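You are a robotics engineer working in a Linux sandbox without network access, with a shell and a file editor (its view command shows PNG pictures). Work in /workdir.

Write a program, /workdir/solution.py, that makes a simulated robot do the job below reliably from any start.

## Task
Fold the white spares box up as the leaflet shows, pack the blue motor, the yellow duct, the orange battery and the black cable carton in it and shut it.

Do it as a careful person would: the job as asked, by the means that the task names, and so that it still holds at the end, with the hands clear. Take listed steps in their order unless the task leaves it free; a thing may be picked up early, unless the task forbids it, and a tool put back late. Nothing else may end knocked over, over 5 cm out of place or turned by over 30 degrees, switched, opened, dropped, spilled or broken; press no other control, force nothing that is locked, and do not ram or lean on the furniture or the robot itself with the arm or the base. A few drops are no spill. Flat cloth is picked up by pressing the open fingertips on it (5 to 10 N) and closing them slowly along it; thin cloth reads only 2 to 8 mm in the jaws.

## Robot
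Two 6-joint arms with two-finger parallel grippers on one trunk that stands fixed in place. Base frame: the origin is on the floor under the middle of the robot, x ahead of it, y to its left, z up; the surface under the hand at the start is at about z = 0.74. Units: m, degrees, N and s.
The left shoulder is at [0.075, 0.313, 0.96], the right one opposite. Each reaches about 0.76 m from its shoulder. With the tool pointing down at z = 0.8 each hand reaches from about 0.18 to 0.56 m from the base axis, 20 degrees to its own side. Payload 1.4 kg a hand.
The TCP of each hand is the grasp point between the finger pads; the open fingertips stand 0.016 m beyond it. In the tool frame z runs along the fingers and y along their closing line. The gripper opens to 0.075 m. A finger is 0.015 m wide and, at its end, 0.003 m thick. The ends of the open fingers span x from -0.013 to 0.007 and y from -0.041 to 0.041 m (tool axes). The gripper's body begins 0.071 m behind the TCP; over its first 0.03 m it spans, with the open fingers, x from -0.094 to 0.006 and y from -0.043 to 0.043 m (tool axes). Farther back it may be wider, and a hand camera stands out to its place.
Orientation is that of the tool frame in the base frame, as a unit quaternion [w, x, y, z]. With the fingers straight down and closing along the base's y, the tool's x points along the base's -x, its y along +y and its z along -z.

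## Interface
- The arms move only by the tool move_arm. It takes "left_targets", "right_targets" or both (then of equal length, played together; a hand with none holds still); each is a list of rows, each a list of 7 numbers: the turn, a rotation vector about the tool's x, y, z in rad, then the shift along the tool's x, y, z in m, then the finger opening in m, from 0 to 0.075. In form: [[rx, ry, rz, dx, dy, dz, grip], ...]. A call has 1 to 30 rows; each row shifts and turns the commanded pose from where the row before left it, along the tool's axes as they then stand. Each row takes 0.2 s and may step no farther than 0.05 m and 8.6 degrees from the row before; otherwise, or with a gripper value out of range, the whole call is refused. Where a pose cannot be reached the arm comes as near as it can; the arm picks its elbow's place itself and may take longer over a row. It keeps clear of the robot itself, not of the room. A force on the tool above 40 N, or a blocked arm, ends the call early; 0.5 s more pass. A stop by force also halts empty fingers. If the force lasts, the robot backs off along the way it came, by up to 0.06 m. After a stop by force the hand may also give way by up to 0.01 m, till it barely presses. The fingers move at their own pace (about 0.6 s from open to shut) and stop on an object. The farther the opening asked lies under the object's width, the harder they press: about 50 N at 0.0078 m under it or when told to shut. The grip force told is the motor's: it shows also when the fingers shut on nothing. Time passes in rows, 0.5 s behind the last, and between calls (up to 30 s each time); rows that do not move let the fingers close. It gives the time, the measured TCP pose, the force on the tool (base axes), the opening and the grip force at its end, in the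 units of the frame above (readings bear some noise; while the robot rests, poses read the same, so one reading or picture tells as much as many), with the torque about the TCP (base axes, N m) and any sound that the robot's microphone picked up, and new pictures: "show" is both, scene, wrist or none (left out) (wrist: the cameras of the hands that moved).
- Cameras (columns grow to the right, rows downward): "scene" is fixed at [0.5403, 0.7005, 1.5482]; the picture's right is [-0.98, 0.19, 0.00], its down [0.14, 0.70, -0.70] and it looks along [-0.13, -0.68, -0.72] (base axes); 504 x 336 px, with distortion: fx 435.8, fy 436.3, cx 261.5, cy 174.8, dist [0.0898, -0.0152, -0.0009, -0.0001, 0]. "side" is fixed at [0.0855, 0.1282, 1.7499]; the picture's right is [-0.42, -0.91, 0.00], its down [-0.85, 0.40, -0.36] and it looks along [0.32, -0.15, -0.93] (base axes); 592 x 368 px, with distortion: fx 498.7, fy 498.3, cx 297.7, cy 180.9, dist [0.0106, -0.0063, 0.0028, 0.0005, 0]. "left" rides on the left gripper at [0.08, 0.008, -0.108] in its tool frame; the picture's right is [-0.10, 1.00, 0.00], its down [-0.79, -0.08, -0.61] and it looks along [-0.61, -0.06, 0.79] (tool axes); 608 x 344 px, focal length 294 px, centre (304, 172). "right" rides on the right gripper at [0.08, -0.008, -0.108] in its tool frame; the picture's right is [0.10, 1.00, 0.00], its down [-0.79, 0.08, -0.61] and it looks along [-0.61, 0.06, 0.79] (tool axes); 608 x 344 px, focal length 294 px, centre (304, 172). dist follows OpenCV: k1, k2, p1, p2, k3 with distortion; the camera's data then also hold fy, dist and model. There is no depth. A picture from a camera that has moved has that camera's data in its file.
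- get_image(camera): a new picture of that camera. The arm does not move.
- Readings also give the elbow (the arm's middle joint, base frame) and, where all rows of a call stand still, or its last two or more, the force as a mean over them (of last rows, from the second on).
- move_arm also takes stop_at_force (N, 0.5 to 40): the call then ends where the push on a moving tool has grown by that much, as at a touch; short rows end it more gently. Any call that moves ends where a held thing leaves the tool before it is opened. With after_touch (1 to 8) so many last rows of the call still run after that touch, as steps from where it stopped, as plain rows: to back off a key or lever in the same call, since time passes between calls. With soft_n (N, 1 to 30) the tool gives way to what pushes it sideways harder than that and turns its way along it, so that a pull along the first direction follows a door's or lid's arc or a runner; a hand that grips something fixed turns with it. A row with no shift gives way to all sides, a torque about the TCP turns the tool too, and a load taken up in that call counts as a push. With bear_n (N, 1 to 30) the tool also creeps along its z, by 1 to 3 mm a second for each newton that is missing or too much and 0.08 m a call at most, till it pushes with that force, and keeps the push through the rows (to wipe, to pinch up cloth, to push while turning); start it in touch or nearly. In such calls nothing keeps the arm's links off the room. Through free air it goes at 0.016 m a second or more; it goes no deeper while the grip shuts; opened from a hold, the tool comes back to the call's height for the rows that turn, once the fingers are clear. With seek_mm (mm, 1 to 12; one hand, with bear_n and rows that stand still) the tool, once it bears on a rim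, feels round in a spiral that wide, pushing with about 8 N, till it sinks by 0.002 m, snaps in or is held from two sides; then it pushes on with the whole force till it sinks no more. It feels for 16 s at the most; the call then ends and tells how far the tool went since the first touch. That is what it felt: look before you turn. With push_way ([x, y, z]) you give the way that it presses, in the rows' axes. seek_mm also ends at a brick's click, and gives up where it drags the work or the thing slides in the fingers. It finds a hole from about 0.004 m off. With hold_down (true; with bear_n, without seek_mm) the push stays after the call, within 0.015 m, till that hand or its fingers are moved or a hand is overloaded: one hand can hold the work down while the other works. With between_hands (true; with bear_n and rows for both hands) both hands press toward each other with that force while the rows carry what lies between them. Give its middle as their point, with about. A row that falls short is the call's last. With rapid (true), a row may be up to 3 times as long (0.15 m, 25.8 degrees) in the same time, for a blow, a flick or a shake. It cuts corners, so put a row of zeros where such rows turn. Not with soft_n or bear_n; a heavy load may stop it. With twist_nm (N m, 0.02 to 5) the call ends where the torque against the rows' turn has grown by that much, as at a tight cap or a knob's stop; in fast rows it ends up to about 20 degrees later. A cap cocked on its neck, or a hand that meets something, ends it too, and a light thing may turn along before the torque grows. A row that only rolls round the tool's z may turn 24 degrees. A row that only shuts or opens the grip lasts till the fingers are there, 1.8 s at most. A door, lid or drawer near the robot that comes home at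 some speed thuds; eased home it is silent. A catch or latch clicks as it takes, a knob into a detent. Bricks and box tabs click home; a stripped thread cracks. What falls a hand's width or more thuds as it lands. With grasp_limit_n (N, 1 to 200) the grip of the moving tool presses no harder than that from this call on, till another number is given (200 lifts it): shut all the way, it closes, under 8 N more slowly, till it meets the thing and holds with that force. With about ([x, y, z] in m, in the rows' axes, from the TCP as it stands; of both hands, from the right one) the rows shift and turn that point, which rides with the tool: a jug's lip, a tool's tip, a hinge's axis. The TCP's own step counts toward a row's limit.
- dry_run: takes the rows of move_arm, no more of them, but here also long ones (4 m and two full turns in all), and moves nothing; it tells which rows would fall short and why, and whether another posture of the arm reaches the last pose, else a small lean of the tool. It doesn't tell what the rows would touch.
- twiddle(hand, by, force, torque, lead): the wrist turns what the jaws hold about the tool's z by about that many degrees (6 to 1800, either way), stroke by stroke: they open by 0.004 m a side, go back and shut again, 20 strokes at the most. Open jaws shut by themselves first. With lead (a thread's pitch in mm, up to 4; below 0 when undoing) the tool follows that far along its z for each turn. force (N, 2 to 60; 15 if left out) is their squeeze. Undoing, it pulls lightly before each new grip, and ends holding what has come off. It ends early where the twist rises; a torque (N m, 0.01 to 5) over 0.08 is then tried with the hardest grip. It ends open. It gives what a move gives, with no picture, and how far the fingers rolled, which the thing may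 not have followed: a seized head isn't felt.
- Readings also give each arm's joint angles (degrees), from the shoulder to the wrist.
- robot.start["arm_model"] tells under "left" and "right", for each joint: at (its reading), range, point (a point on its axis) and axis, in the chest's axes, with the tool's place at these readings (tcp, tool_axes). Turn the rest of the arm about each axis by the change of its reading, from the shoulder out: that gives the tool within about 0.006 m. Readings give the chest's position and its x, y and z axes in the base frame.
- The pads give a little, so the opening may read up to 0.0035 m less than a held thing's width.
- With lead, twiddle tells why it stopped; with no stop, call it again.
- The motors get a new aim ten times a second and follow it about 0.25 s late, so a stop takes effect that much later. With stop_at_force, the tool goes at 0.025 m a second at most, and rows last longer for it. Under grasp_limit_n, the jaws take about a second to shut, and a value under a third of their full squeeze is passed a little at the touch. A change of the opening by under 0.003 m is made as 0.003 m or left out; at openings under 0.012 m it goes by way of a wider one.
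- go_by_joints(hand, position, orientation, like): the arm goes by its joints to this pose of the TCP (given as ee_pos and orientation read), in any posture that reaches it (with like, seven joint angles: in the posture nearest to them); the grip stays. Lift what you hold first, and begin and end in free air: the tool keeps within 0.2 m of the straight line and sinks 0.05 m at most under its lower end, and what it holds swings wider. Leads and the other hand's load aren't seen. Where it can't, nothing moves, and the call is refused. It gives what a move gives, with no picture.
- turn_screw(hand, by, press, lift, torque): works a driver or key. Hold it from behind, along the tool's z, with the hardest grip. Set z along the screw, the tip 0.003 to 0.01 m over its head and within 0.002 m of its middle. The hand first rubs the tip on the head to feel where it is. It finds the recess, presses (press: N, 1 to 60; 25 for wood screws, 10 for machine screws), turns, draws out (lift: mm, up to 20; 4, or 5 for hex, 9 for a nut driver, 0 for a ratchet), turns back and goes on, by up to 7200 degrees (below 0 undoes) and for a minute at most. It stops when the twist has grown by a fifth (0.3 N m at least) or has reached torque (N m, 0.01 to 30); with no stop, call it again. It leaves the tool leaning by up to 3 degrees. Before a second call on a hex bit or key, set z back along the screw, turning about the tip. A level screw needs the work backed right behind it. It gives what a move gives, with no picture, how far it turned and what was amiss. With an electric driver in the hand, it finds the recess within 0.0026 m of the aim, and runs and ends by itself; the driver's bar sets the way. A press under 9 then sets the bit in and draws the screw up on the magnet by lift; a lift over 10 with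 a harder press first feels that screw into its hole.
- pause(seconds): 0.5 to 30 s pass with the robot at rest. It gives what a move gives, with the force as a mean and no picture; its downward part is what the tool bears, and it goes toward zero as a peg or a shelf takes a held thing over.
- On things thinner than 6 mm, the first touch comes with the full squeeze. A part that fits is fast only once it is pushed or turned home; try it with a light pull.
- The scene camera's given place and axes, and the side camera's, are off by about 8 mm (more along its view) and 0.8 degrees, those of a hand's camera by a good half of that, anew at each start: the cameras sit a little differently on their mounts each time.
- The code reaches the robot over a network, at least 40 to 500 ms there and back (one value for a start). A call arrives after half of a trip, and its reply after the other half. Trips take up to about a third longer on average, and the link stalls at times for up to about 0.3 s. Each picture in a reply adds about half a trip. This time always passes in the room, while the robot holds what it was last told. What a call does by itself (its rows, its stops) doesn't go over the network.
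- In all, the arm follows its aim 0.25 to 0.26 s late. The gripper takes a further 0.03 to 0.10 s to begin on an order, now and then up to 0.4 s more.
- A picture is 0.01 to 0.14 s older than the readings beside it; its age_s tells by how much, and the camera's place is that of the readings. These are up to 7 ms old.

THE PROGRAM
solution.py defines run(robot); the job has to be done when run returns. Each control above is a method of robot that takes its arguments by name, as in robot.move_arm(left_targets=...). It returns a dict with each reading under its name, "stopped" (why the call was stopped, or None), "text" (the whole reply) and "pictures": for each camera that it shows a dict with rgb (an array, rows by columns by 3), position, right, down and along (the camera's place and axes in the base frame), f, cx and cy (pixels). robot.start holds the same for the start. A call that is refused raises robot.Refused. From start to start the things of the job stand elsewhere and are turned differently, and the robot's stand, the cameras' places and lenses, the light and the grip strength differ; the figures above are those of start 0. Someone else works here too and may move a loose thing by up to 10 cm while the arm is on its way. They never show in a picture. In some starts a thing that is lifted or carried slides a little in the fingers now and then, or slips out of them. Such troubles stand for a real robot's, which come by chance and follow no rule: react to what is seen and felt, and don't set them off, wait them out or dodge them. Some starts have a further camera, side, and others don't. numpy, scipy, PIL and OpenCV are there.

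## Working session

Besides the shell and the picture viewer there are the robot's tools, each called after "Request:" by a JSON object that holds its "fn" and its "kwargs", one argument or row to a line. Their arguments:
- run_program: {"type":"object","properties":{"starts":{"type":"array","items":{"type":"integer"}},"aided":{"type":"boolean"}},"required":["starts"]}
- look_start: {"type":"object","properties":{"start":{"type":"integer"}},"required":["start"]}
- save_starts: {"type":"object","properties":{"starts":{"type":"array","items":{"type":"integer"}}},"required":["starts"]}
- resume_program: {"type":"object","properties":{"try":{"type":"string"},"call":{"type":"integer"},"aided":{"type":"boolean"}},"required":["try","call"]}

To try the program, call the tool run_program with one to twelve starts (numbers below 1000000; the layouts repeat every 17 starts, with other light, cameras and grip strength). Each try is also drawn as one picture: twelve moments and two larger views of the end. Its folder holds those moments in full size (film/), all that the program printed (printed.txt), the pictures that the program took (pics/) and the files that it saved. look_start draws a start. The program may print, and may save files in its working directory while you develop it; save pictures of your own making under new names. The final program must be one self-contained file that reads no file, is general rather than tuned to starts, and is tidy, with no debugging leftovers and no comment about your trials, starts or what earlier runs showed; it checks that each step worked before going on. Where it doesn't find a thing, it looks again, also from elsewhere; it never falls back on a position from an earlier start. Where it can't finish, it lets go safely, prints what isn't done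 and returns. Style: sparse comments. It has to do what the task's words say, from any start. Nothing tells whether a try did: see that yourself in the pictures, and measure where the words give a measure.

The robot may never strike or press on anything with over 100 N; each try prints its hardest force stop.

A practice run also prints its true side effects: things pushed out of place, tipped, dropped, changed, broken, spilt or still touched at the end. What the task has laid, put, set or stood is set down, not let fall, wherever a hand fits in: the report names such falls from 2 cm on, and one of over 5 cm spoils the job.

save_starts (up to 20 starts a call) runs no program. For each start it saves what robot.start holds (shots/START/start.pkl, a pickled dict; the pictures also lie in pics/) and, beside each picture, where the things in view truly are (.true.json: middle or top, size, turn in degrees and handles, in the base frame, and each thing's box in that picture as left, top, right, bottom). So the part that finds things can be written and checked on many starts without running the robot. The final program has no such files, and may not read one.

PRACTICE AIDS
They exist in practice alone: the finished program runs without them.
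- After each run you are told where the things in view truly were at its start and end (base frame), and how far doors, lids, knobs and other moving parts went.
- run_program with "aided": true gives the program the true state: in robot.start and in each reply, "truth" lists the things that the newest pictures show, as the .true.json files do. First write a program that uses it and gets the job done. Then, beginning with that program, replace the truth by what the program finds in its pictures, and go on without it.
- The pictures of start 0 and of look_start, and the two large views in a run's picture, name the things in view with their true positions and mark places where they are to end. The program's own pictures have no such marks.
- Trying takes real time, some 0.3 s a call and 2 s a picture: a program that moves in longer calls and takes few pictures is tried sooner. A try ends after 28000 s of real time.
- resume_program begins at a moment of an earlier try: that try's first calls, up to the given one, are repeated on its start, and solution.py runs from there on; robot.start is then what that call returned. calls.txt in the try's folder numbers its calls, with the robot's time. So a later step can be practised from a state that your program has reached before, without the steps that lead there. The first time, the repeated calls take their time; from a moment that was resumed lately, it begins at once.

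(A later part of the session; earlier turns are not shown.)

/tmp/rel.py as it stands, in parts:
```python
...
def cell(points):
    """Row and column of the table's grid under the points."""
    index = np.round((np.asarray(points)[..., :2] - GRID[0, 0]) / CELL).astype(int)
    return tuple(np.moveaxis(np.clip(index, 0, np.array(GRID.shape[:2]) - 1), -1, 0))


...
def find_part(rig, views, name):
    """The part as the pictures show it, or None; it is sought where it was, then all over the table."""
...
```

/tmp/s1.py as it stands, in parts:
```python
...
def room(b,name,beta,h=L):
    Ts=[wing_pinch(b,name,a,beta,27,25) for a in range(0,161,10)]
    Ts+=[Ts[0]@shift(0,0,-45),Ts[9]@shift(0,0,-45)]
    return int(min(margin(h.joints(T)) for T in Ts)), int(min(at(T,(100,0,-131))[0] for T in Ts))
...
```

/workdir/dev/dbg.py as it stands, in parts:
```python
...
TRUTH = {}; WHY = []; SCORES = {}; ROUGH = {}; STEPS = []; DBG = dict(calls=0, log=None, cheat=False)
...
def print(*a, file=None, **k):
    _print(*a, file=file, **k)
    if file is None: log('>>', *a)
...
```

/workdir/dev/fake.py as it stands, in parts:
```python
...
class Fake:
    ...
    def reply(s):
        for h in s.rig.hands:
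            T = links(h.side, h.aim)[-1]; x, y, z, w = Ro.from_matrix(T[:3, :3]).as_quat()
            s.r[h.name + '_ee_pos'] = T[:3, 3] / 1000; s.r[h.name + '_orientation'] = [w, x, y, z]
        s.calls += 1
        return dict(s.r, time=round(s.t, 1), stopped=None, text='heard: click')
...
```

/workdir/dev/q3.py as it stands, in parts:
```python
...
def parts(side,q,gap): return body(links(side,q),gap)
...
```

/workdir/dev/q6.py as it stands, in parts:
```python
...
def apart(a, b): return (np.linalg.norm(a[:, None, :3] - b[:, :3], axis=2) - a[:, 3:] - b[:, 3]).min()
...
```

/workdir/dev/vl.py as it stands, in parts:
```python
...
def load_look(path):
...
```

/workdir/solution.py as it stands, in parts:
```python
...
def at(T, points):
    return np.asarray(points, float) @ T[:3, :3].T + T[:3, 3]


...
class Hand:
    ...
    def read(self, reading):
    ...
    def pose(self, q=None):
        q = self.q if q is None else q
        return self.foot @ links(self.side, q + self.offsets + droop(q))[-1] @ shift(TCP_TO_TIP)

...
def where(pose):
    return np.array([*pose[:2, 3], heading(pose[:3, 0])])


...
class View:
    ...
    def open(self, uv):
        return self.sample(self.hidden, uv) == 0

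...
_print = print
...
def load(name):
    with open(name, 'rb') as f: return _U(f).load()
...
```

```bash
cd /workdir; awk '/stage 5/,/stage 6/' runs/080_start79/log.txt | cut -c1-260 | tail -32; echo; awk '/stage 9/,/stage 10/' runs/080_start79/log.txt | cut -c1-200 | head -30; echo; awk '/stage 12/,/stage 14/' runs/080_start75/log.txt | cut -c1-200 | head -30;echo; awk '/stage 1 /,/stage 2/' runs/080_start76/log.txt | cut -c1-200 | head -30
```

```text
== 565.7 stage 5 roll in the front wall | cpu 95
  565.7 move to [421.  20. -18.] swing (right right side 1 15)
  596.4 look [417.1  20.8 -18.1] share 0.83 off [ 0.5 -0.2 -0.4] 
  596.4 roll in the front wall 0.52
  614.0 pressed [-8.  -4.4 -1.9]
  630.4 look [424.2  18.9 -18.3] share 0.81 off [ 0.3  0.9 -0.6] LB 95/94 RB 95/94? FW 18/19 WT 4/1 IW -0/1
  640.9 pressed [-5.   3.2 -4.3]
  645.1 scoop [-1.  78.5  3.3]
  650.1 curl [ -0.2 -13.9  22.1] 32.7
  ! stopped 651.9 stopped in row 4 (right hand): the held thing left the tool; the commanded pose is now the measured one
  656.3 down [ -1.6 -11.    3.1]
  659.1 squeezed [-0.8 -1.8  4.7] 8.7
  662.6 light [  3.5 -56.5  14.7] 10.3
  664.5 latch [  4.  -58.8   9.6] 10.3
  ! stopped 665.6 stopped in row 3 (right hand): the force on the tool passed its limit at 40 N (the readings are from after the stop); th
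  668.5 latch [  0.8 -57.    3.5] 8.7
  ! 671.2 right hand out of reach, approached as far as the arm can: row 1 (row 1: the arm can't take that pose from this posture; short by 0.0 m and 3.0 degrees)
>> Trying to roll in the front wall: the arm fell short.
  683.0 look [424.8  18.9 -18.2] share 0.80 off [ 2.2  0.4 -0.5] LB 97/94 RB 97/94? FW 87/90 WT 33/78 IW 119/101
  683.0 roll in the front wall 0.53
  703.1 pressed [-7.8  1.2 -4.5]
  705.0 scoop [  1.  -30.9  24.3]
  ! 708.5 heard: click, click
  708.5 curl [ -2.6 -37.7  11.1] 33.8
  710.9 down [ -0.6 -36.1   4.4]
  713.8 squeezed [ -1.4 -20.2   4.4] 0.00
  721.7 look [421.8   9.2 -20.3] share 0.77 off [1.6 1.7 0.4] LF 86/90? RF 85/90? LB 96/94 RB 96/94? FW 85/89 WT 96/82 IW 84/97
== 721.7 stage 6 raise the lid | cpu 133

== 904.9 stage 9 fold the flap | cpu 146
  904.9 move to [380.   0. -15.] swing (left front wall 1 15)
  927.9 look [381.8  -0.9 -15. ] share 0.76 off [ 1.9  0.7 -0.3] LF 83/90? RF 82/90? FW 83/89 WT 101/90 IW 85/89
  927.9 fold the flap 1
>> Trying to fold the flap: the fingers missed the flap.
  959.8 look [381.1  -3.5 -15. ] share 0.77 off [ 2.4  0.1 -0.3] LF 82/90? RF 82/90? FW 83/89 WT 102/90 IW 85/89? BW 39/38 LID -2/-1 LW 91/90 RW 89/90? FL 0/-1
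  959.8 fold the flap 1
  991.2 look [380.2  -5.5 -15.4] share 0.77 off [1.2 1.  0.3] LF 82/90? RF 83/90? FW 83/89 WT 102/91 IW 85/89? BW 35/35 LID -1/-1 LW 90/90 RW 89/90? FL 55/55
== 991.2 stage 10 pack the black cable carton | cpu 152

== 1003.5 stage 12 pack the yellow duct | cpu 102
  1003.5 pack the yellow duct 1
>> Trying to pack the yellow duct: the fingers missed the yellow duct.
  1023.2 look [381.9  29.9 -74.8] share 0.71 off [ 0.3 -0.7  0.2] 
  1023.2 pack the yellow duct 1
  1050.4 down [-2.2  2.  -0.3] 48.1
  1055.9 packed [66.8  2.3  2.1]
== 1055.9 stage 13 pack the blue motor | cpu 105
  1055.9 pack the blue motor 1
  1081.9 down [-4.5  2.8 -1.1] 48.9
  1086.5 packed [-45.6  -2.9  15. ]
== 1086.5 stage 14 shut the lid | cpu 106

== 82.4 stage 1 make room | cpu 13
  box [293.6  26.  -79.7] off [-2.4 -1.   0.3] near/right 192 -324 {'blue motor': [np.float64(0.49)], 'yellow duct': [np.float64(0.58)], 'orange battery': [np.float64(0.7)], 'black cable carton': [np.
   blue motor [310.1 230.1  23.6] off [-0.4  1. ] 0
   yellow duct [313.5 328.8   7. ] off [-0.5  0.6] 0
   orange battery [ 521.8 -238.3  113.2] off [-1.1 -0.5] 1
   black cable carton [ 320.5 -208.3  121.6] off [-1.3  1.5] 0
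  82.4 awkward (blue motor)
>> Trying to make room: the fingers missed the blue motor.
  123.2 look [293.   27.  -79.6] share 0.96 off [-1.1 -0.3  0.1] 
  123.2 awkward (blue motor)
  155.5 down [-6.1 -1.8 -2.6] 49.0
  158.5 parked blue motor [384.  372.   12.5]
== 158.5 stage 2 raise the sides | cpu 42
```

```bash
cd /workdir; head -3 runs/080_start76/calls.txt | cut -c1-300; awk '{print}' runs/080_start76/calls.txt | sed -n '55,100p' | cut -c1-170; ls runs/080_start76/pics | sed -n '1,60p' | tr '\n' ' '
```

```text
1 2.7 s move_arm
2 2.9 s get_image
3 3.1 s get_image
55 83.0 s get_image
56 108.7 s move_arm
57 109.8 s pause
58 110.0 s get_image
59 110.2 s get_image
60 110.5 s get_image
61 111.7 s move_arm
62 112.6 s move_arm
63 113.7 s move_arm
64 114.8 s move_arm
65 115.6 s go_by_joints
66 116.5 s go_by_joints
67 117.4 s move_arm
68 118.4 s move_arm
69 119.5 s move_arm
70 122.1 s move_arm
71 123.2 s pause
72 123.4 s get_image
73 123.7 s get_image
74 123.9 s get_image
75 124.2 s get_image
76 141.1 s move_arm
77 142.3 s pause
78 142.4 s get_image
79 142.7 s get_image
80 142.9 s get_image
81 144.2 s move_arm
82 145.0 s move_arm
83 145.9 s move_arm
84 146.8 s move_arm
85 147.8 s move_arm
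86 148.9 s move_arm
87 150.0 s move_arm
88 151.7 s move_arm
89 152.5 s move_arm
90 153.4 s move_arm
91 154.5 s move_arm
92 155.5 s move_arm
93 157.0 s move_arm
94 158.5 s move_arm
95 164.7 s move_arm
96 164.8 s get_image
97 165.1 s get_image
98 165.3 s get_image
99 165.6 s get_image
100 166.9 s move_arm
000_left.json 000_left.png 000_right.json 000_right.png 000_scene.json 000_scene.png 000_side.json 000_side.png 002_scene.json 002_scene.png 003_side.json 003_side.png 007_left.json 007_left.png 010_left.json 010_left.png 015_left.json 015_left.png 018_left.json 018_left.png 022_left.json 022_left.png 026_left.json 026_left.png 030_left.json 030_left.png 033_left.json 033_left.png 034_scene.json 034_scene.png 035_side.json 035_side.png 038_right.json 038_right.png 042_right.json 042_right.png 046_right.json 046_right.png 049_right.json 049_right.png 053_right.json 053_right.png 057_right.json 057_right.png 061_right.json 061_right.png 064_right.json 064_right.png 065_scene.json 065_scene.png 066_side.json 066_side.png 070_scene.json 070_scene.png 071_side.json 071_side.png 072_left.json 072_left.png 086_scene.json 086_scene.png 
```

```bash
cd /workdir; cat src/e_room.py; cat dev/h4.py | head -30
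```

```text
# ---- the table and what stands on it ----

FLOOR = np.dstack([GRID, np.full(GRID.shape[:2], TABLE)])


def middle_of(values, axis):
    return np.ma.median(np.ma.masked_invalid(values), axis).filled(np.nan)


def apart_from(thing):
    return thing.distance(FLOOR.reshape(-1, 3)).reshape(GRID.shape[:2])


def table_edge(lines, places):
    """The innermost place at which the pictures change colour along a whole line."""
    steps = np.log(lines[:, 2:] / lines[:, :-2])
    step = np.where(np.isfinite(steps[..., 0]).sum(2) > 30, np.abs(middle_of(steps, 2)).sum(2), np.nan)
    step = np.nan_to_num(middle_of(step, 0))
    return places[max(find_peaks(step, prominence=0.15)[0], default=-1) + 1]


class Room:
    def __init__(self, views, box, parts=()):
        for view in views:
            view.hide([part.balls() for part in parts])
        blank = apart_from(box)
        maps = np.array([view.from_above() + 8 for view in views])
        names = np.array([view.name for view in views])
        self.greys = {name: middle_of(maps[names == name][:, np.abs(blank - 35) < 25].reshape(-1, 3), 0) for name in set(names)}
        maps /= np.array([self.greys[name] for name in names])[:, None, None]
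        maps[:, blank < 8] = np.nan
        self.near = table_edge(maps[:, 10:80, 85:255], GRID[10:80, 0, 0])
        self.right = table_edge(maps[:, 45:130, 10:105].swapaxes(1, 2), GRID[0, 10:105, 1])
        plain = (np.abs(np.log(maps.mean(3)) + 0.1) < 0.4) & (maps.max(3) < 1.13 * maps.min(3))
        seen = np.isfinite(maps[..., 0])
        self.bare = np.any([cv2.erode(np.uint8(p | ~s), np.ones((3, 3))) & s for p, s in zip(plain, seen)], 0) | (blank < 14)
        for part in parts:
            self.bare |= apart_from(part) < 16
        filled = ~self.bare & (seen.any(0) | (GRID[..., 0] > 560)) & self.bears(FLOOR)
        filled = cv2.morphologyEx(np.uint8(filled), cv2.MORPH_OPEN, np.ones((3, 3)))
        filled |= np.maximum.accumulate(cv2.morphologyEx(filled, cv2.MORPH_OPEN, np.ones((1, 55))) & (GRID[..., 0] > 480), 0)
        self.apart = CELL * (1 + cv2.distanceTransform(1 - filled, cv2.DIST_L2, 5) - cv2.distanceTransform(filled, cv2.DIST_L2, 5))

    def bears(self, points, spare=8):
        return (points[..., 0] > self.near + spare) & (points[..., 1] > self.right + spare)

    def distance(self, points):
        """Things are taken to be steep hills on their footprints."""
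        beside, height = self.apart[cell(points)], points[:, 2] - TABLE
        return np.max([beside, (1.8 * beside + height - 20) / 2.06, height - 280], 0)


Kind = namedtuple('Kind', 'size layers tint berth')  # layers: height and inset; tint: log of red and blue over green
KINDS = {'black cable carton': Kind((68, 28, 18), [(0, 0), (18, 0)], None, (17, 6, 90)),
         'orange battery': Kind((68, 20, 20), [(0, 4), (4, 0.5), (16, 0.5), (20, 4)], (0.8, -0.8), (-20, 6, 90)),
         'yellow duct': Kind((48, 48, 26), [(0, -2), (2, -2), (26, 2)], (0.2, -1.3), (66, 2, 0)),
         'blue motor': Kind((50, 50, 28), [(0, 0), (28, 0)], (-0.55, 0.45), (-65, 2, 0))}


class Part:
    """A thing to pack; its frame lies under its middle, x along its length."""

    def __init__(self, name, pose):
        self.name, self.pose = name, pose
        self.size = np.array(KINDS[name].size, float)
        self.round = self.size[0] == self.size[1]

    def points(self):
        angles = np.arange(0, 360, 15)
        ring = np.c_[cos(angles), sin(angles)] if self.round else np.array([(-1, -1), (-1, 1), (1, -1), (1, 1)])
        return at(self.pose, np.vstack([np.c_[ring * (self.size[:2] / 2 - inset), np.full(len(ring), z)]
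                                        for z, inset in KINDS[self.name].layers]))

    def balls(self):
        length, width, height = self.size
        points = [(x * (length - width) / 2, 0, height / 2) for x in (-1, 0, 1)]
        return np.c_[at(self.pose, points), np.full(3, width / 2 + 2)]

    def distance(self, points):
        local = np.abs(at(inv(self.pose), points) - Z * self.size / 2)
        if self.round:
            local[:, 0], local[:, 1] = np.hypot(local[:, 0], local[:, 1]), 0
        return np.linalg.norm((local - self.size / 2).clip(0), axis=1)


def tinted(view, grey, name):
    """How much each pixel has the part's colour, from 0 to 1, or NaN where the robot is."""
    rgb = (view.rgb + 8) / grey
    hue, tint = np.log(rgb[..., ::2] / rgb[..., 1:2]), KINDS[name].tint
    if tint is None:
        share = ((0.78 - rgb.max(2)) / 0.28).clip(0, 1) * (2 - 7 * np.linalg.norm(hue, axis=2)).clip(0, 1)
    else:
        along, across = np.moveaxis(hue @ np.array([tint, (-tint[1], tint[0])]).T / np.dot(tint, tint), 2, 0)
        share = (2 * along - 0.3).clip(0, 1) * (2 - 4.5 * np.abs(across) / (np.abs(along) + 0.05)).clip(0, 1)
    size = int(np.clip(5 * view.focal[0] / (view.eye[2, 3] - TABLE), 2, 8)) * 2 + 1
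    share = cv2.morphologyEx(cv2.medianBlur(np.float32(share), 3), cv2.MORPH_CLOSE, np.ones((size, size)))
    return np.where(view.hidden > 0, np.nan, share)


def likeness(views, images, part, reach):
    """How sharply the part's colour ends at its outline, from 0 to 1."""
    points, total, weight = part.points(), 0, 1e-3
    for view, image in zip(views, images):
        uv = view.pixels(points)
        scale = view.focal[0] / np.linalg.norm(points.mean(0) - view.eye[:3, 3])
        ring = cv2.convexHull(np.float32(uv))[:, 0]
        if len(ring) > 2 and uv.min() > -500:
            ring = np.r_[ring, ring[:1]]
            length = np.r_[0, np.cumsum(np.linalg.norm(np.diff(ring, axis=0), axis=1))]
            ring = np.array([np.interp(np.linspace(0, length[-1], 49), length, column) for column in ring.T]).T
            normals = np.diff(ring, axis=0)[:, ::-1] * [1, -1] * 48 / length[-1]
            offsets = max(reach * scale, 1.5) * np.array([-1, -0.4, 0.4, 1])
            fall = view.sample(image, (ring[1:] + ring[:-1])[:, None] / 2 + offsets[:, None] * normals[:, None]) @ [1, 1, -1, -1]
            total += scale * np.nansum(fall) / 96
            weight += scale * (0.9 * np.isfinite(fall).mean() + 0.1 * np.isfinite(fall).any())
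    return total / weight


def find_part(rig, views, name):
    """The part as the pictures show it, or None; it is sought where it was, then all over the table."""
    images = [tinted(view, rig.room.greys[view.name], name) for view in views]

    def fitted(x, y, yaw, floor):
        part = lambda v: Part(name, shift(0, 0, floor) @ spot(*v))
        v = np.array([x, y, yaw], float)
        for reach in (7, 2.5):
            v = minimize(lambda v: -likeness(views, images, part(v), reach), v, method='Nelder-Mead',
                         options=dict(initial_simplex=v + reach * np.r_[np.eye(3), [np.zeros(3)]], xatol=0.3, fatol=0.01)).x
        return likeness(views, images, part(v), 4), part(v)

    found = []
    if name in rig.parts:
        found.append(fitted(*where(rig.parts[name].pose), rig.parts[name].pose[2, 3] - TABLE))
    if not found or found[0][0] < 0.5:
        shares = np.array([view.sample(image, view.pixels(FLOOR + 12 * Z)) for view, image in zip(views, images)])
        votes = np.float32(np.nansum(shares, 0) / (np.isfinite(shares).sum(0) + 0.5))
        round_it = FLOOR[:25, :25].reshape(-1, 3)
        stencils = [Part(name, spot(*GRID[12, 12], yaw)).distance(round_it).reshape(25, 25) for yaw in range(0, 180, 15)]
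        fits = np.array([cv2.filter2D(votes, -1, (d < 1) / (d < 1).sum() - (np.abs(d - 10) < 5) / (np.abs(d - 10) < 5).sum()) for d in stencils])
        fits *= rig.room.bears(FLOOR, 0) & (GRID[..., 0] < 760) & (np.abs(GRID[..., 1]) < 520)
        for other in rig.parts.values():
            fits *= (other.name == name) | (apart_from(other) > 3)
        for _ in range(3):
            k, *index = np.unravel_index(fits.argmax(), fits.shape)
            found.append(fitted(*GRID[tuple(index)], 15 * k, 0))
            fits *= np.linalg.norm(GRID - GRID[tuple(index)], axis=2) > 50
            if found[-1][0] > 0.48:
                break
    score, part = max(found, key=lambda pair: pair[0])
    SCORES[name] = [round(s, 2) for s, _ in found]
    return part if score > 0.35 else None
import glob,sys,os,collections
os.chdir('/tmp')
exec(compile(open('/tmp/old.py').read(),'/tmp/old.py','exec'))
_im=Rig.imagine; LOG=[]
def im(self,ways):
    _im(self,ways)
    for h in ways:
        parts=body(links(h.side,h.aim),h.gap); d=[(from_trunk(b[:,:3])-b[:,3]) for b in parts]
        LOG.append((h.name,h.pose()[:3,3].round(),h.q.round(),[int(x.min()) for x in d],h.gap))
Rig.imagine=im
for t,lean in ((465.6,15),(528.2,15),(600.4,0),(391.8,28),(427.1,28),(563.4,28)):
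    rig,truth=load(glob.glob('/workdir/runs/076_start61/state_%07.1f*'%t)[0])
    LOG.clear(); e=rig.rehearse(fold_ears,SIDES[0],lean)[0]
    _print(t,lean,e)
    for l in [l for l in LOG if l[0]=='left'][1:4]: _print('    ',*l)
```

```bash
cd /workdir; ls runs/080_start76/pics/*.png | sed -n '22,36p'; python3 - <<'E'
import cv2,numpy as np,glob
f=sorted(glob.glob('/workdir/runs/080_start76/pics/*_left.png'))
print(f[8:13])
ims=[cv2.imread(x) for x in f[9:12]]
g=sorted(glob.glob('/workdir/runs/080_start76/pics/*_scene.png'))
print(g[3:8])
im2=[cv2.resize(cv2.imread(x),(608,405)) for x in g[4:7]]
cv2.imwrite('/tmp/v.png',np.vstack([np.hstack(ims),np.hstack(im2)]))
E
```

```text
runs/080_start76/pics/057_right.png
runs/080_start76/pics/061_right.png
runs/080_start76/pics/064_right.png
runs/080_start76/pics/065_scene.png
runs/080_start76/pics/066_side.png
runs/080_start76/pics/070_scene.png
runs/080_start76/pics/071_side.png
runs/080_start76/pics/072_left.png
runs/080_start76/pics/086_scene.png
runs/080_start76/pics/087_side.png
runs/080_start76/pics/088_left.png
runs/080_start76/pics/089_right.png
runs/080_start76/pics/093_scene.png
runs/080_start76/pics/094_side.png
runs/080_start76/pics/095_left.png
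['/workdir/runs/080_start76/pics/033_left.png', '/workdir/runs/080_start76/pics/072_left.png', '/workdir/runs/080_start76/pics/088_left.png', '/workdir/runs/080_start76/pics/095_left.png', '/workdir/runs/080_start76/pics/115_left.png']
['/workdir/runs/080_start76/pics/065_scene.png', '/workdir/runs/080_start76/pics/070_scene.png', '/workdir/runs/080_start76/pics/086_scene.png', '/workdir/runs/080_start76/pics/093_scene.png', '/workdir/runs/080_start76/pics/113_scene.png']
```

View /tmp/v.png

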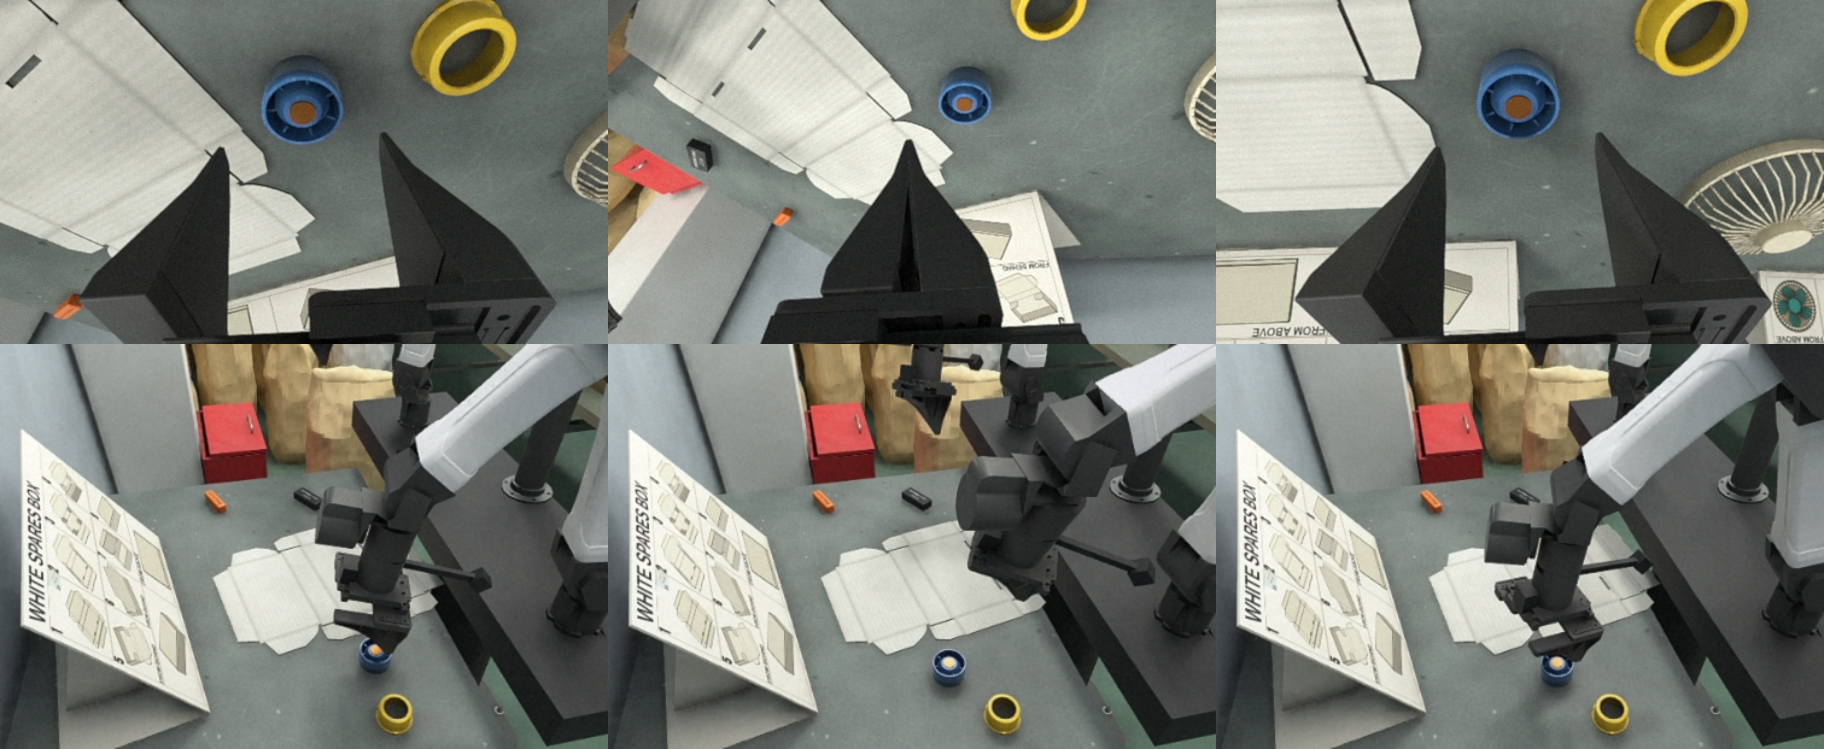

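```bash
cd /workdir; export OMP_NUM_THREADS=1 OPENBLAS_NUM_THREADS=1; cat > dev/h5.py <<'E'
import glob,sys,os
os.chdir('/tmp')
exec(compile(open('/workdir/solution.py').read(),'/workdir/solution.py','exec'))
run,name=sys.argv[1],sys.argv[2]
for f in sorted(glob.glob(f'/workdir/runs/{run}/state_*')):
    rig,truth=load(f)
    if name in rig.parts:
        t=truth.get(name)
        _print(f.split('_')[-2],rig.stage,where(rig.parts[name].pose),t and (at(rig.gauge,1000*np.array(t['centre']))[:2],t['yaw'],t['when']))
E
python3 dev/h5.py 080_start78 'black cable carton' | tail -22; python3 dev/h5.py 080_start75 'yellow duct' | tail -5; python3 dev/h5.py 080_start79 'yellow duct' | head -5
```

```text
Traceback (most recent call last):
  File "/workdir/dev/h5.py", line 9, in <module>
    _print(f.split('_')[-2],rig.stage,where(rig.parts[name].pose),t and (at(rig.gauge,1000*np.array(t['centre']))[:2],t['yaw'],t['when']))
                                                                            ^^^^^^^^^
AttributeError: 'Rig' object has no attribute 'gauge'. Did you mean: 'pause'?
Traceback (most recent call last):
  File "/workdir/dev/h5.py", line 9, in <module>
    _print(f.split('_')[-2],rig.stage,where(rig.parts[name].pose),t and (at(rig.gauge,1000*np.array(t['centre']))[:2],t['yaw'],t['when']))
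                                                                            ^^^^^^^^^
AttributeError: 'Rig' object has no attribute 'gauge'. Did you mean: 'pause'?
Traceback (most recent call last):
  File "/workdir/dev/h5.py", line 9, in <module>
    _print(f.split('_')[-2],rig.stage,where(rig.parts[name].pose),t and (at(rig.gauge,1000*np.array(t['centre']))[:2],t['yaw'],t['when']))
                                                                            ^^^^^^^^^
AttributeError: 'Rig' object has no attribute 'gauge'. Did you mean: 'pause'?
```

```bash
cd /workdir; export OMP_NUM_THREADS=1 OPENBLAS_NUM_THREADS=1; sed -i 's/at(rig.gauge,/at(getattr(rig,"gauge",np.eye(4)),/' dev/h5.py
python3 dev/h5.py 080_start78 'black cable carton' | sed -n '1,3p;20,60p'; python3 dev/h5.py 080_start75 'yellow duct' | tail -4; python3 dev/h5.py 080_start79 'yellow duct' | head -4
```

```text
00089.9 1 [ 336.8 -334.3  119.5] (array([ 338., -335.]), 120.0, 89.9)
00175.7 2 [ 336.8 -334.3  119.5] (array([ 335.4, -335.1]), 120.0, 175.7)
00194.4 2 [ 336.8 -334.2  120.1] (array([ 335.4, -335.1]), 120.0, 194.4)
01031.0 10 [254.2 546.1  91.4] (array([ 335.4, -335.1]), 120.0, 1031.0)
01059.9 10 [255.4 543.2  90.2] (array([ 335.4, -335.1]), 120.0, 1059.9)
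01086.9 10 [ 338.8 -337.7  119.3] (array([ 335.4, -335.1]), 120.0, 1086.9)
00948.9 10 [415.  501.   25.7] (array([414. , 498.4]), -49.0, 948.9)
00977.0 11 [415.  501.   25.7] (array([414. , 498.4]), -49.0, 977.0)
01003.5 12 [415.  501.   25.7] (array([414. , 498.4]), -49.0, 1003.5)
01023.2 12 [425.9 551.4  -4.5] (array([426.1, 549.3]), -45.0, 1023.2)
00083.1 1 [407.5 148.6   1.3] (array([416., 148.]), -115.0, 83.1)
00143.6 1 [381.6 100.6   1.3] (array([379.2, 100.9]), -117.0, 143.6)
00188.6 2 [368.  452.   26.3] (array([358.5, 447.8]), -59.0, 188.6)
00205.8 2 [359.7 454.6  40.1] (array([358.5, 447.8]), -59.0, 205.8)
```

```bash
cd /workdir; export OMP_NUM_THREADS=1 OPENBLAS_NUM_THREADS=1; cat > dev/h6.py <<'E'
import glob,sys,os
os.chdir('/tmp')
exec(compile(open('/workdir/solution.py').read(),'/workdir/solution.py','exec'))
for d in sorted(glob.glob(f'/workdir/runs/{sys.argv[1]}*')):
    for f in sorted(glob.glob(d+'/state_*'))[1:]:
        rig,truth=load(f)
        for name,p in rig.parts.items():
            t=truth.get(name)
            if t and hasattr(rig,'gauge') and t['when']>rig.reply['time']-3:
                e=p.pose[:2,3]-at(rig.gauge,1000*np.array(t['centre']))[:2]
                if np.hypot(*e)>14: _print(d[-12:],f.split('_')[-2],rig.stage,name,where(p.pose),e)
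E
python3 dev/h6.py 080; python3 dev/h6.py 076; python3 dev/h6.py 07[0-5] | head -30; cat dev/vl.py | head -30
```

```text
/080_start70 00786.6 8 yellow duct [364.3 528.   68.1] [ 3.2 47.7]
/080_start70 00806.9 8 yellow duct [364.3 528.   68.1] [ 3.2 47.7]
/080_start70 00847.5 9 yellow duct [364.3 528.   68.1] [ 3.2 47.7]
/080_start78 00737.7 6 blue motor [313.7 506.1  38.5] [-5.5 13.1]
/080_start78 00762.3 6 blue motor [315.1 506.6  39.7] [-4.1 13.7]
/080_start78 01031.0 10 black cable carton [254.2 546.1  91.4] [-81.2 881.3]
/080_start78 01059.9 10 black cable carton [255.4 543.2  90.2] [-80.1 878.3]
/072_start23 00320.4 3 blue motor [283.5 557.5  -5.5] [-4.9 13.7]
/072_start23 00375.8 3 blue motor [284.8 557.6  -4.2] [-3.6 13.8]
/072_start23 00403.8 4 blue motor [284.7 557.6   5.8] [-3.7 13.8]
/072_start23 00458.1 5 blue motor [284.4 559.    7.1] [-4.  15.2]
/072_start23 00561.3 6 blue motor [284.3 559.2  25.2] [-4.1 15.4]
/072_start23 00824.3 10 blue motor [283.8 557.8  38.3] [-4.6 14. ]
/072_start23 00853.7 11 blue motor [283.8 557.8  38.3] [-4.6 14. ]
/072_start23 00879.6 12 blue motor [283.8 557.8  38.3] [-4.6 14. ]
/072_start23 00908.8 13 blue motor [283.8 557.8  38.3] [-4.6 14. ]
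/072_start27 00644.7 6 blue motor [316.9 525.4  38.1] [-4.9 14.9]
/075_start38 00354.0 2 yellow duct [330.  511.6  10.4] [-0.7 30.5]
/075_start38 00387.1 3 yellow duct [330.2 512.2  22.1] [-0.5 31.1]
/075_start38 00471.7 4 yellow duct [330.7 512.5   9. ] [-0.  31.5]
/075_start38 00527.6 5 yellow duct [331.4 515.2  -6.6] [ 0.7 34.2]
/075_start38 00560.6 5 yellow duct [329.9 511.4   8.2] [-0.8 30.4]
/075_start38 00647.7 6 yellow duct [329.3 513.4  24. ] [-1.4 32.3]
exec(open('/workdir/dev/v2.py').read().split("\nif __name__")[0])
def load_look(path):
    rig,packed,guess,box,truth=load(path); TRUTH.clear(); TRUTH.update(truth)
    views=[]
    for name,pic,arms in packed:
        for h,(q,g) in zip(rig.hands,arms): h.q,h.gap=q,g
        views.append(_view(rig,name,pic))
    true=None
    if 'white spares box' in TRUTH and hasattr(rig,'gauge'):
        true=true_box(); true=true.moved(rig.gauge@true.pose)
    return rig,views,guess,box,true
def crop(view,box,zoom=2,size=(640,400)):
    uv=view.pixels(box.rim()); uv=uv[uv[:,0]>-1e3]; H,W=view.white.shape
    lo=np.clip(uv.min(0)-10,0,(W-40,H-40)).astype(int); hi=np.clip(uv.max(0)+10,lo+40,(W,H)).astype(int)
    z=min(size[0]/(hi[0]-lo[0]),size[1]/(hi[1]-lo[1]),4)
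    I=view.rgb[...,::-1]*(1-0.3*view.hidden[...,None]*[0,1,1]); I=cv2.resize(np.uint8(I[lo[1]:hi[1],lo[0]:hi[0]]),None,fx=z,fy=z,interpolation=cv2.INTER_CUBIC)
    e=edges(view,box); s=support(view,box,2)[1]
    for u,k in zip(e.uv,s): cv2.circle(I,tuple(np.int32((u-lo+.5)*z)),1,(0,255,0) if k>0 else (0,0,255),-1)
    return I
if __name__=='__main__':
    rig,views,guess,box,true=load_look(sys.argv[1])
    b={'true':true,'est':box,'guess':guess}[sys.argv[2]]
    b=fitted_box(rig,views,b,(3,2)) if sys.argv[2]!='guess' else b
    cv2.imwrite('/workdir/v/a.png',tile([crop(v,b) for v in views],2))
    for name in sys.argv[3:]:
        name=next(k for k,v in SHORT.items() if v==name)
        for a in range(*SPANS[name.split()[-1]],10):
            m,c=credit(views,b.bent({name:a})); _print(a,round(m.sum()),round(m[NAMES.index(name)]),c[NAMES.index(name)],end=' | ')
        _print()
```

```bash
cd /workdir; export OMP_NUM_THREADS=1 OPENBLAS_NUM_THREADS=1; cat > dev/h7.py <<'E'
exec(open('/workdir/dev/vl.py').read().split("\nif __name__")[0])
import glob
for pat in sys.argv[1:]:
  for f in sorted(glob.glob(f'/workdir/runs/{pat}')):
    rig,views,guess,box,true=load_look(f); rig.box=box
    for name in rig.parts:
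        p=find_part(rig,views,name); t=TRUTH.get(name)
        e=p.pose[:2,3]-at(rig.gauge,1000*np.array(t['centre']))[:2] if p and t else np.zeros(2)
        if len(SCORES[name])>1 and (max(SCORES[name][1:])>0.2 or SCORES[name][0]>0.1) or np.hypot(*e)>14: _print(f.split('runs/')[1],name,[float(s) for s in SCORES[name]],p and where(p.pose),e.round(), p and rig.room.apart[cell(p.pose[:3,3])].round(),flush=True)
E
time python3 dev/h7.py '080_start78/look_*' > /tmp/a.txt & python3 dev/h7.py '080_start79/look_*' '080_start74/look_*' > /tmp/b.txt; wait; cat /tmp/a.txt /tmp/b.txt | cut -c1-150
```

```text
080_start78/look_00194.4.pkl blue motor [0.26, 0.37, 0.15, 0.0] [312.4 490.8  20.7] [-7. -2.] 49.0
080_start78/look_00214.2.pkl blue motor [0.36, 0.35, 0.15, 0.0] [313.7 490.7  15.8] [-5. -2.] 49.0
080_start78/look_00214.2.pkl black cable carton [0.48, 0.48] [ 337.  -334.3  119.4] [2. 1.] 289.0
080_start78/look_00247.6.pkl blue motor [0.37, 0.12, 0.37, 0.0] [314.  490.7  46.7] [-5. -2.] 49.0
080_start78/look_00247.6.pkl black cable carton [0.48, 0.48, 0.1, 0.08] [ 336.8 -333.8  119.5] [1. 1.] 287.0
080_start78/look_00254.9.pkl blue motor [0.36, 0.36, 0.11, 0.0] [313.9 490.7  16.1] [-5. -2.] 49.0
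080_start78/look_00254.9.pkl black cable carton [0.49, 0.49] [ 337.  -333.6  120.2] [2. 2.] 287.0
080_start78/look_00287.6.pkl blue motor [0.33, 0.33, 0.0, 0.0] None [0. 0.] None
080_start78/look_00287.6.pkl black cable carton [0.48, 0.48] [ 336.9 -333.1  119.8] [1. 2.] 287.0
080_start78/look_00320.9.pkl blue motor [0.37, 0.37, 0.15, 0.0] [313.9 490.5  46. ] [-5. -2.] 49.0
080_start78/look_00358.4.pkl blue motor [0.38, 0.14, 0.38, 0.0] [312.  491.1  42. ] [-7. -2.] 49.0
080_start78/look_00358.4.pkl black cable carton [0.5, 0.5] [ 336.7 -334.   119.5] [1. 1.] 289.0
080_start78/look_00396.4.pkl blue motor [0.35, 0.35, 0.0, 0.0] [313.8 490.6  15.9] [-5. -2.] 49.0
080_start78/look_00396.4.pkl black cable carton [0.48, 0.48] [ 336.7 -333.1  119.3] [1. 2.] 287.0
080_start78/look_00427.6.pkl blue motor [0.38, 0.12, 0.38, 0.0] [314.1 490.6  44.8] [-5. -2.] 52.0
080_start78/look_00427.6.pkl black cable carton [0.48, 0.48] [ 336.9 -334.   119.4] [1. 1.] 287.0
080_start78/look_00461.6.pkl blue motor [0.35, 0.35, 0.09, 0.0] [313.8 491.    6. ] [-5. -2.] 49.0
080_start78/look_00522.0.pkl blue motor [0.37, 0.13, 0.09, 0.0] [314.1 490.2  54. ] [-5. -3.] 52.0
080_start78/look_00522.0.pkl black cable carton [0.5, 0.5] [ 336.7 -335.3  119.6] [ 1. -0.] 289.0
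080_start78/look_00585.3.pkl blue motor [0.34, 0.34, 0.15, 0.0] None [0. 0.] None
080_start78/look_00611.8.pkl blue motor [0.38, 0.38, 0.15, 0.0] [314.  490.7  16. ] [-5. -2.] 49.0
080_start78/look_00611.8.pkl black cable carton [0.43, 0.43, 0.43, 0.06] [ 336.5 -333.2  119.5] [1. 2.] 287.0
080_start78/look_00647.1.pkl black cable carton [0.44, 0.44, 0.46, 0.44] [255.  550.2  90. ] [-80. 885.] 16.0
080_start78/look_00683.3.pkl black cable carton [0.47, 0.47, 0.45, 0.19] [ 337.4 -335.4  119.3] [ 2. -0.] 289.0
080_start78/look_00737.7.pkl black cable carton [0.48, 0.48, 0.45, 0.12] [ 337.8 -335.4  119.1] [ 2. -0.] 289.0
080_start78/look_00762.3.pkl black cable carton [0.46, 0.46, 0.06, 0.06] [ 337.8 -334.8  119. ] [2. 0.] 289.0
080_start78/look_00801.1.pkl blue motor [0.42, 0.41, 0.11, 0.0] [311.4 505.6  54.8] [-8. 13.] 54.0
080_start78/look_00801.1.pkl black cable carton [0.5, 0.5] [ 337.7 -334.9  119.1] [2. 0.] 289.0
080_start78/look_00825.2.pkl black cable carton [0.49, 0.49] [ 337.7 -334.7  119.1] [2. 0.] 289.0
080_start78/look_00874.0.pkl black cable carton [0.49, 0.49] [ 337.5 -334.9  118.7] [2. 0.] 289.0
080_start78/look_00898.4.pkl blue motor [0.28, 0.28, 0.0, 0.0] None [0. 0.] None
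080_start78/look_00898.4.pkl black cable carton [0.38, 0.38, 0.12, 0.11] [ 337.4 -333.2  120.1] [2. 2.] 287.0
080_start78/look_00940.4.pkl blue motor [0.28, 0.28, 0.0, 0.0] None [0. 0.] None
080_start78/look_00940.4.pkl black cable carton [0.45, 0.45, 0.12, 0.11] [ 337.3 -333.8  119.4] [2. 1.] 287.0
080_start78/look_00967.5.pkl blue motor [0.49, 0.49] [313.7 509.9  25.8] [-5. 17.] 53.0
080_start78/look_00967.5.pkl black cable carton [0.41, 0.13, 0.41, 0.2] [ 337.9 -337.   119.2] [ 2. -2.] 289.0
080_start78/look_01004.0.pkl blue motor [0.55] [313.6 510.6   7.3] [-6. 18.] 52.0
080_start78/look_01004.0.pkl black cable carton [0.43, 0.11, 0.19, 0.19] [ 337.7 -337.   119.5] [ 2. -2.] 289.0
080_start78/look_01031.0.pkl blue motor [0.48, 0.48, 0.1, 0.0] [313.9 507.    7.4] [-5. 14.] 53.0
080_start78/look_01031.0.pkl black cable carton [0.41, 0.41, 0.46, 0.16] [254.8 549.4  90.1] [-81. 885.] 12.0
080_start78/look_01059.9.pkl blue motor [0.48, 0.48] [315.7 505.6   7.2] [-4. 13.] 58.0
080_start78/look_01059.9.pkl black cable carton [0.42, 0.42, 0.18, 0.15] [ 337.6 -335.4  119.2] [ 2. -0.] 289.0
080_start78/look_01086.9.pkl blue motor [0.48, 0.48, 0.1, 0.0] [314.2 505.2   7.1] [-5. 12.] 58.0
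080_start78/look_01086.9.pkl black cable carton [0.43, 0.43, 0.15, 0.15] [ 337.3 -335.5  119. ] [ 2. -0.] 289.0
080_start79/look_00379.4.pkl yellow duct [0.59] [363.4 461.   27.3] [ 5. 13.] 63.0
080_start79/look_00784.9.pkl blue motor [0.45, 0.45, 0.04, 0.05] [316.4 247.6  13. ] [3. 4.] 50.0
080_start79/look_00803.8.pkl blue motor [0.37, 0.37, 0.04, 0.0] [316.6 247.2  26.3] [3. 4.] 50.0
080_start79/look_00848.9.pkl blue motor [0.46, 0.46, 0.03, 0.0] [316.1 247.9  20.5] [3. 4.] 50.0
080_start79/look_00848.9.pkl yellow duct [0.49, 0.55] [358.4 468.4 -24.9] [-0. 21.] 60.0
080_start79/look_00868.5.pkl blue motor [0.42, 0.44, 0.0, 0.0] [317.3 242.1  25. ] [ 4. -2.] 54.0
080_start79/look_00904.9.pkl blue motor [0.46, 0.45, 0.0, 0.0] [317.7 242.9  21.6] [ 4. -1.] 54.0
080_start79/look_00959.8.pkl yellow duct [0.49, 0.13, 0.49] [362.  455.   11.2] [3. 7.] 58.0
080_start74/look_00196.3.pkl blue motor [0.46, 0.16, 0.46, 0.0] [319.5 300.7  -4.3] [1. 7.] 63.0
080_start74/look_00196.3.pkl yellow duct [0.47, 0.01, 0.02, 0.0] [283.4 537.2  65.5] [-4. -6.] 74.0
080_start74/look_00231.7.pkl blue motor [0.47, 0.18, 0.46, 0.0] [317.2 300.7  -2.5] [-1.  7.] 66.0
080_start74/look_00231.7.pkl yellow duct [0.35, 0.0, 0.01, 0.0] None [0. 0.] None
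080_start74/look_00265.8.pkl blue motor [0.47, 0.17, 0.47, 0.0] [318.4 300.8  11.8] [0. 7.] 63.0
080_start74/look_00265.8.pkl yellow duct [0.38, 0.0, 0.0, 0.01] [279.3 539.7  74.3] [-8. -4.] 78.0
080_start74/look_00303.4.pkl blue motor [0.49, 0.19, 0.48] [317.  301.7  -7.4] [-1.  8.] 66.0
080_start74/look_00303.4.pkl yellow duct [0.47, 0.01, 0.0, 0.01] [281.  537.6  76.3] [-7. -6.] 78.0
080_start74/look_00337.1.pkl blue motor [0.45, 0.16, 0.45, 0.0] [320.  300.2  -2.9] [2. 7.] 63.0
080_start74/look_00364.6.pkl orange battery [0.5, 0.5] [ 326.1 -313.3  118.8] [ 0. -1.] 364.0
080_start74/look_00423.9.pkl yellow duct [0.18, 0.04, 0.0, 0.0] None [0. 0.] None
080_start74/look_00514.5.pkl yellow duct [0.24, 0.0, 0.01, 0.0] None [0. 0.] None
080_start74/look_00545.4.pkl orange battery [0.49, 0.49] [ 326.5 -313.   121.4] [ 1. -0.] 364.0
080_start74/look_00663.1.pkl blue motor [0.49, 0.17, 0.49] [317.8 299.3  -1.8] [-0.  6.] 66.0
080_start74/look_00663.1.pkl yellow duct [0.24, 0.01, 0.0, 0.02] None [0. 0.] None
080_start74/look_00730.4.pkl blue motor [0.29, 0.28, 0.06, 0.0] None [0. 0.] None
080_start74/look_00779.2.pkl blue motor [0.48, 0.47, 0.16, 0.0] [314.8 302.7  24.6] [-3.  9.] 63.0
080_start74/look_00802.5.pkl blue motor [0.28, 0.29, 0.0, 0.0] None [0. 0.] None
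080_start74/look_00802.5.pkl yellow duct [0.4, 0.4, 0.0, 0.0] [281.3 537.4  78.1] [-6. -6.] 78.0
080_start74/look_00844.8.pkl blue motor [0.13, 0.12, 0.0, 0.0] None [0. 0.] None
080_start74/look_00844.8.pkl yellow duct [0.38, 0.0, 0.01, 0.0] [281.2 537.3  92.7] [-6. -6.] 78.0
080_start74/look_00873.4.pkl blue motor [0.41, 0.39, 0.41, 0.0] [314.1 301.5  29.2] [-4.  8.] 66.0
080_start74/look_00873.4.pkl yellow duct [0.15, 0.0, 0.01, 0.0] None [0. 0.] None
080_start74/look_00912.2.pkl yellow duct [0.26, 0.0, 0.01, 0.0] None [0. 0.] None
080_start74/look_00941.7.pkl yellow duct [0.4, 0.0, 0.01, 0.0] [276.6 547.7  90.9] [-11.   4.] 84.0
080_start74/look_00941.7.pkl orange battery [0.47, 0.47, 0.47, 0.47] [ 326.4 -313.3  118. ] [ 1. -1.] 364.0
real	0m23.881s
user	0m22.469s
sys	0m0.888s
```

```bash
cd /workdir; export OMP_NUM_THREADS=1 OPENBLAS_NUM_THREADS=1; cat dev/v2.py | head -30; ls runs/*/survey.pkl | wc -l; cat dev/vt.py | head -30
```

```text
import pickle,json,glob,time,sys,types
exec(compile(open('/workdir/solution.py').read(),'/workdir/solution.py','exec'))
def draw(view,box,zoom=2):
    I=view.rgb[...,::-1]*(1-0.3*view.hidden[...,None]*[0,1,1]); I=cv2.resize(np.uint8(I),None,fx=zoom,fy=zoom,interpolation=cv2.INTER_CUBIC)
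    e=edges(view,box); s=support(view,box)[1]
    for u,k in zip(e.uv,s): cv2.circle(I,tuple(np.int32((u+.5)*zoom)),1,(0,255,0) if k>0 else (0,0,255),-1)
    return I
def tile(ims,n):
    H=max(i.shape[0] for i in ims);W=max(i.shape[1] for i in ims)
    ims=[np.pad(i,((0,H-i.shape[0]),(0,W-i.shape[1]),(0,0))) for i in ims]; ims+=[ims[0]*0]*(-len(ims)%n)
    return np.vstack([np.hstack(ims[i:i+n]) for i in range(0,len(ims),n)])
OLD=False
def unpack_views(rig,packed):
    out=[]; prev={}
    for name,pic,arms in packed:
        for h,(q,g) in zip(rig.hands,arms):
            h.q,h.gap=q,g
            if OLD and name==h.name:
                h.q=q-BACKLASH*np.tanh(q-prev.get(h,q)); prev[h]=q
        out.append(rig.view(name,pic))
    return out
def load_survey(path):
    global OLD; OLD='048' in path
    D=pickle.load(open(path,'rb')); rig=Rig(types.SimpleNamespace(start=D['start'])); TRUTH.clear(); TRUTH.update(D['truth'])
    return rig,unpack_views(rig,D['views'])
def load_cal(s):
    rig,views=load_survey(f'runs/048_start{s}/survey.pkl')
    x,pose,rig.eyes,eyes=pickle.load(open(f'v/cal_{s}.pkl','rb'))
    rig.left.correct(x[3:21]); rig.right.correct(x[21:39]); rig.box=Box(pose)
    for v,e in zip(views,eyes): v.eye=e; v.hide()
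73
"""re-evaluates saved looks; usage: vt.py [-a] globs"""
exec(open('/workdir/dev/vl.py').read().split("\nif __name__")[0])
from multiprocessing import Pool
def one(job):
    path,drop=job
    rig,views,guess,box,true=load_look(path)
    if true is None: return None
    views=[v for v in views if v.name!=drop]
    t=rig.reply['time']; a=angles()
    fresh=[MINE[p] for p in PARTS_ if TRUTH.get('white spares box '+p,{}).get('when',-9)>=t-0.1]
    box,share=seen_box(rig,views,guess)
    off=where(inv(true.pose)@box.pose); err={n:box.angles[n]-a[n] for n in fresh}
    bad=[f'{SHORT[n]} {box.angles[n]:.0f}/{a[n]:.0f}(g{guess.angles[n]:.0f})' for n in err if abs(err[n])>(3 if n in SIDES else 5)]
    return path,drop,share,off,bad,{n:err[n] for n in err if n in rig.doubt}
paths=sorted(p for g in sys.argv[1:] if g!='-a' for p in glob.glob(g))
with Pool(2) as P: R=[r for r in P.map(one,[(p,d) for p in paths for d in ('','side')]) if r]
for path,drop,share,off,bad,_ in R:
    if bad or np.abs(off).max()>3 or share<0.6 or '-a' in sys.argv: _print(path[5:],drop,f'{share:.2f}',off,*bad)
_print(len(R),'looks; rms off',np.sqrt(np.mean([r[3]**2 for r in R],0)),'share',np.percentile([100*r[2] for r in R],[0,10,50]))
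_print(*[f'{SHORT[n]} {np.median(e):.1f}±{np.median(np.abs(e-np.median(e)))*1.5:.1f}' for n in NAMES[1:] for e in [np.array([r[5][n] for r in R if n in r[5]])] if len(e)])
```

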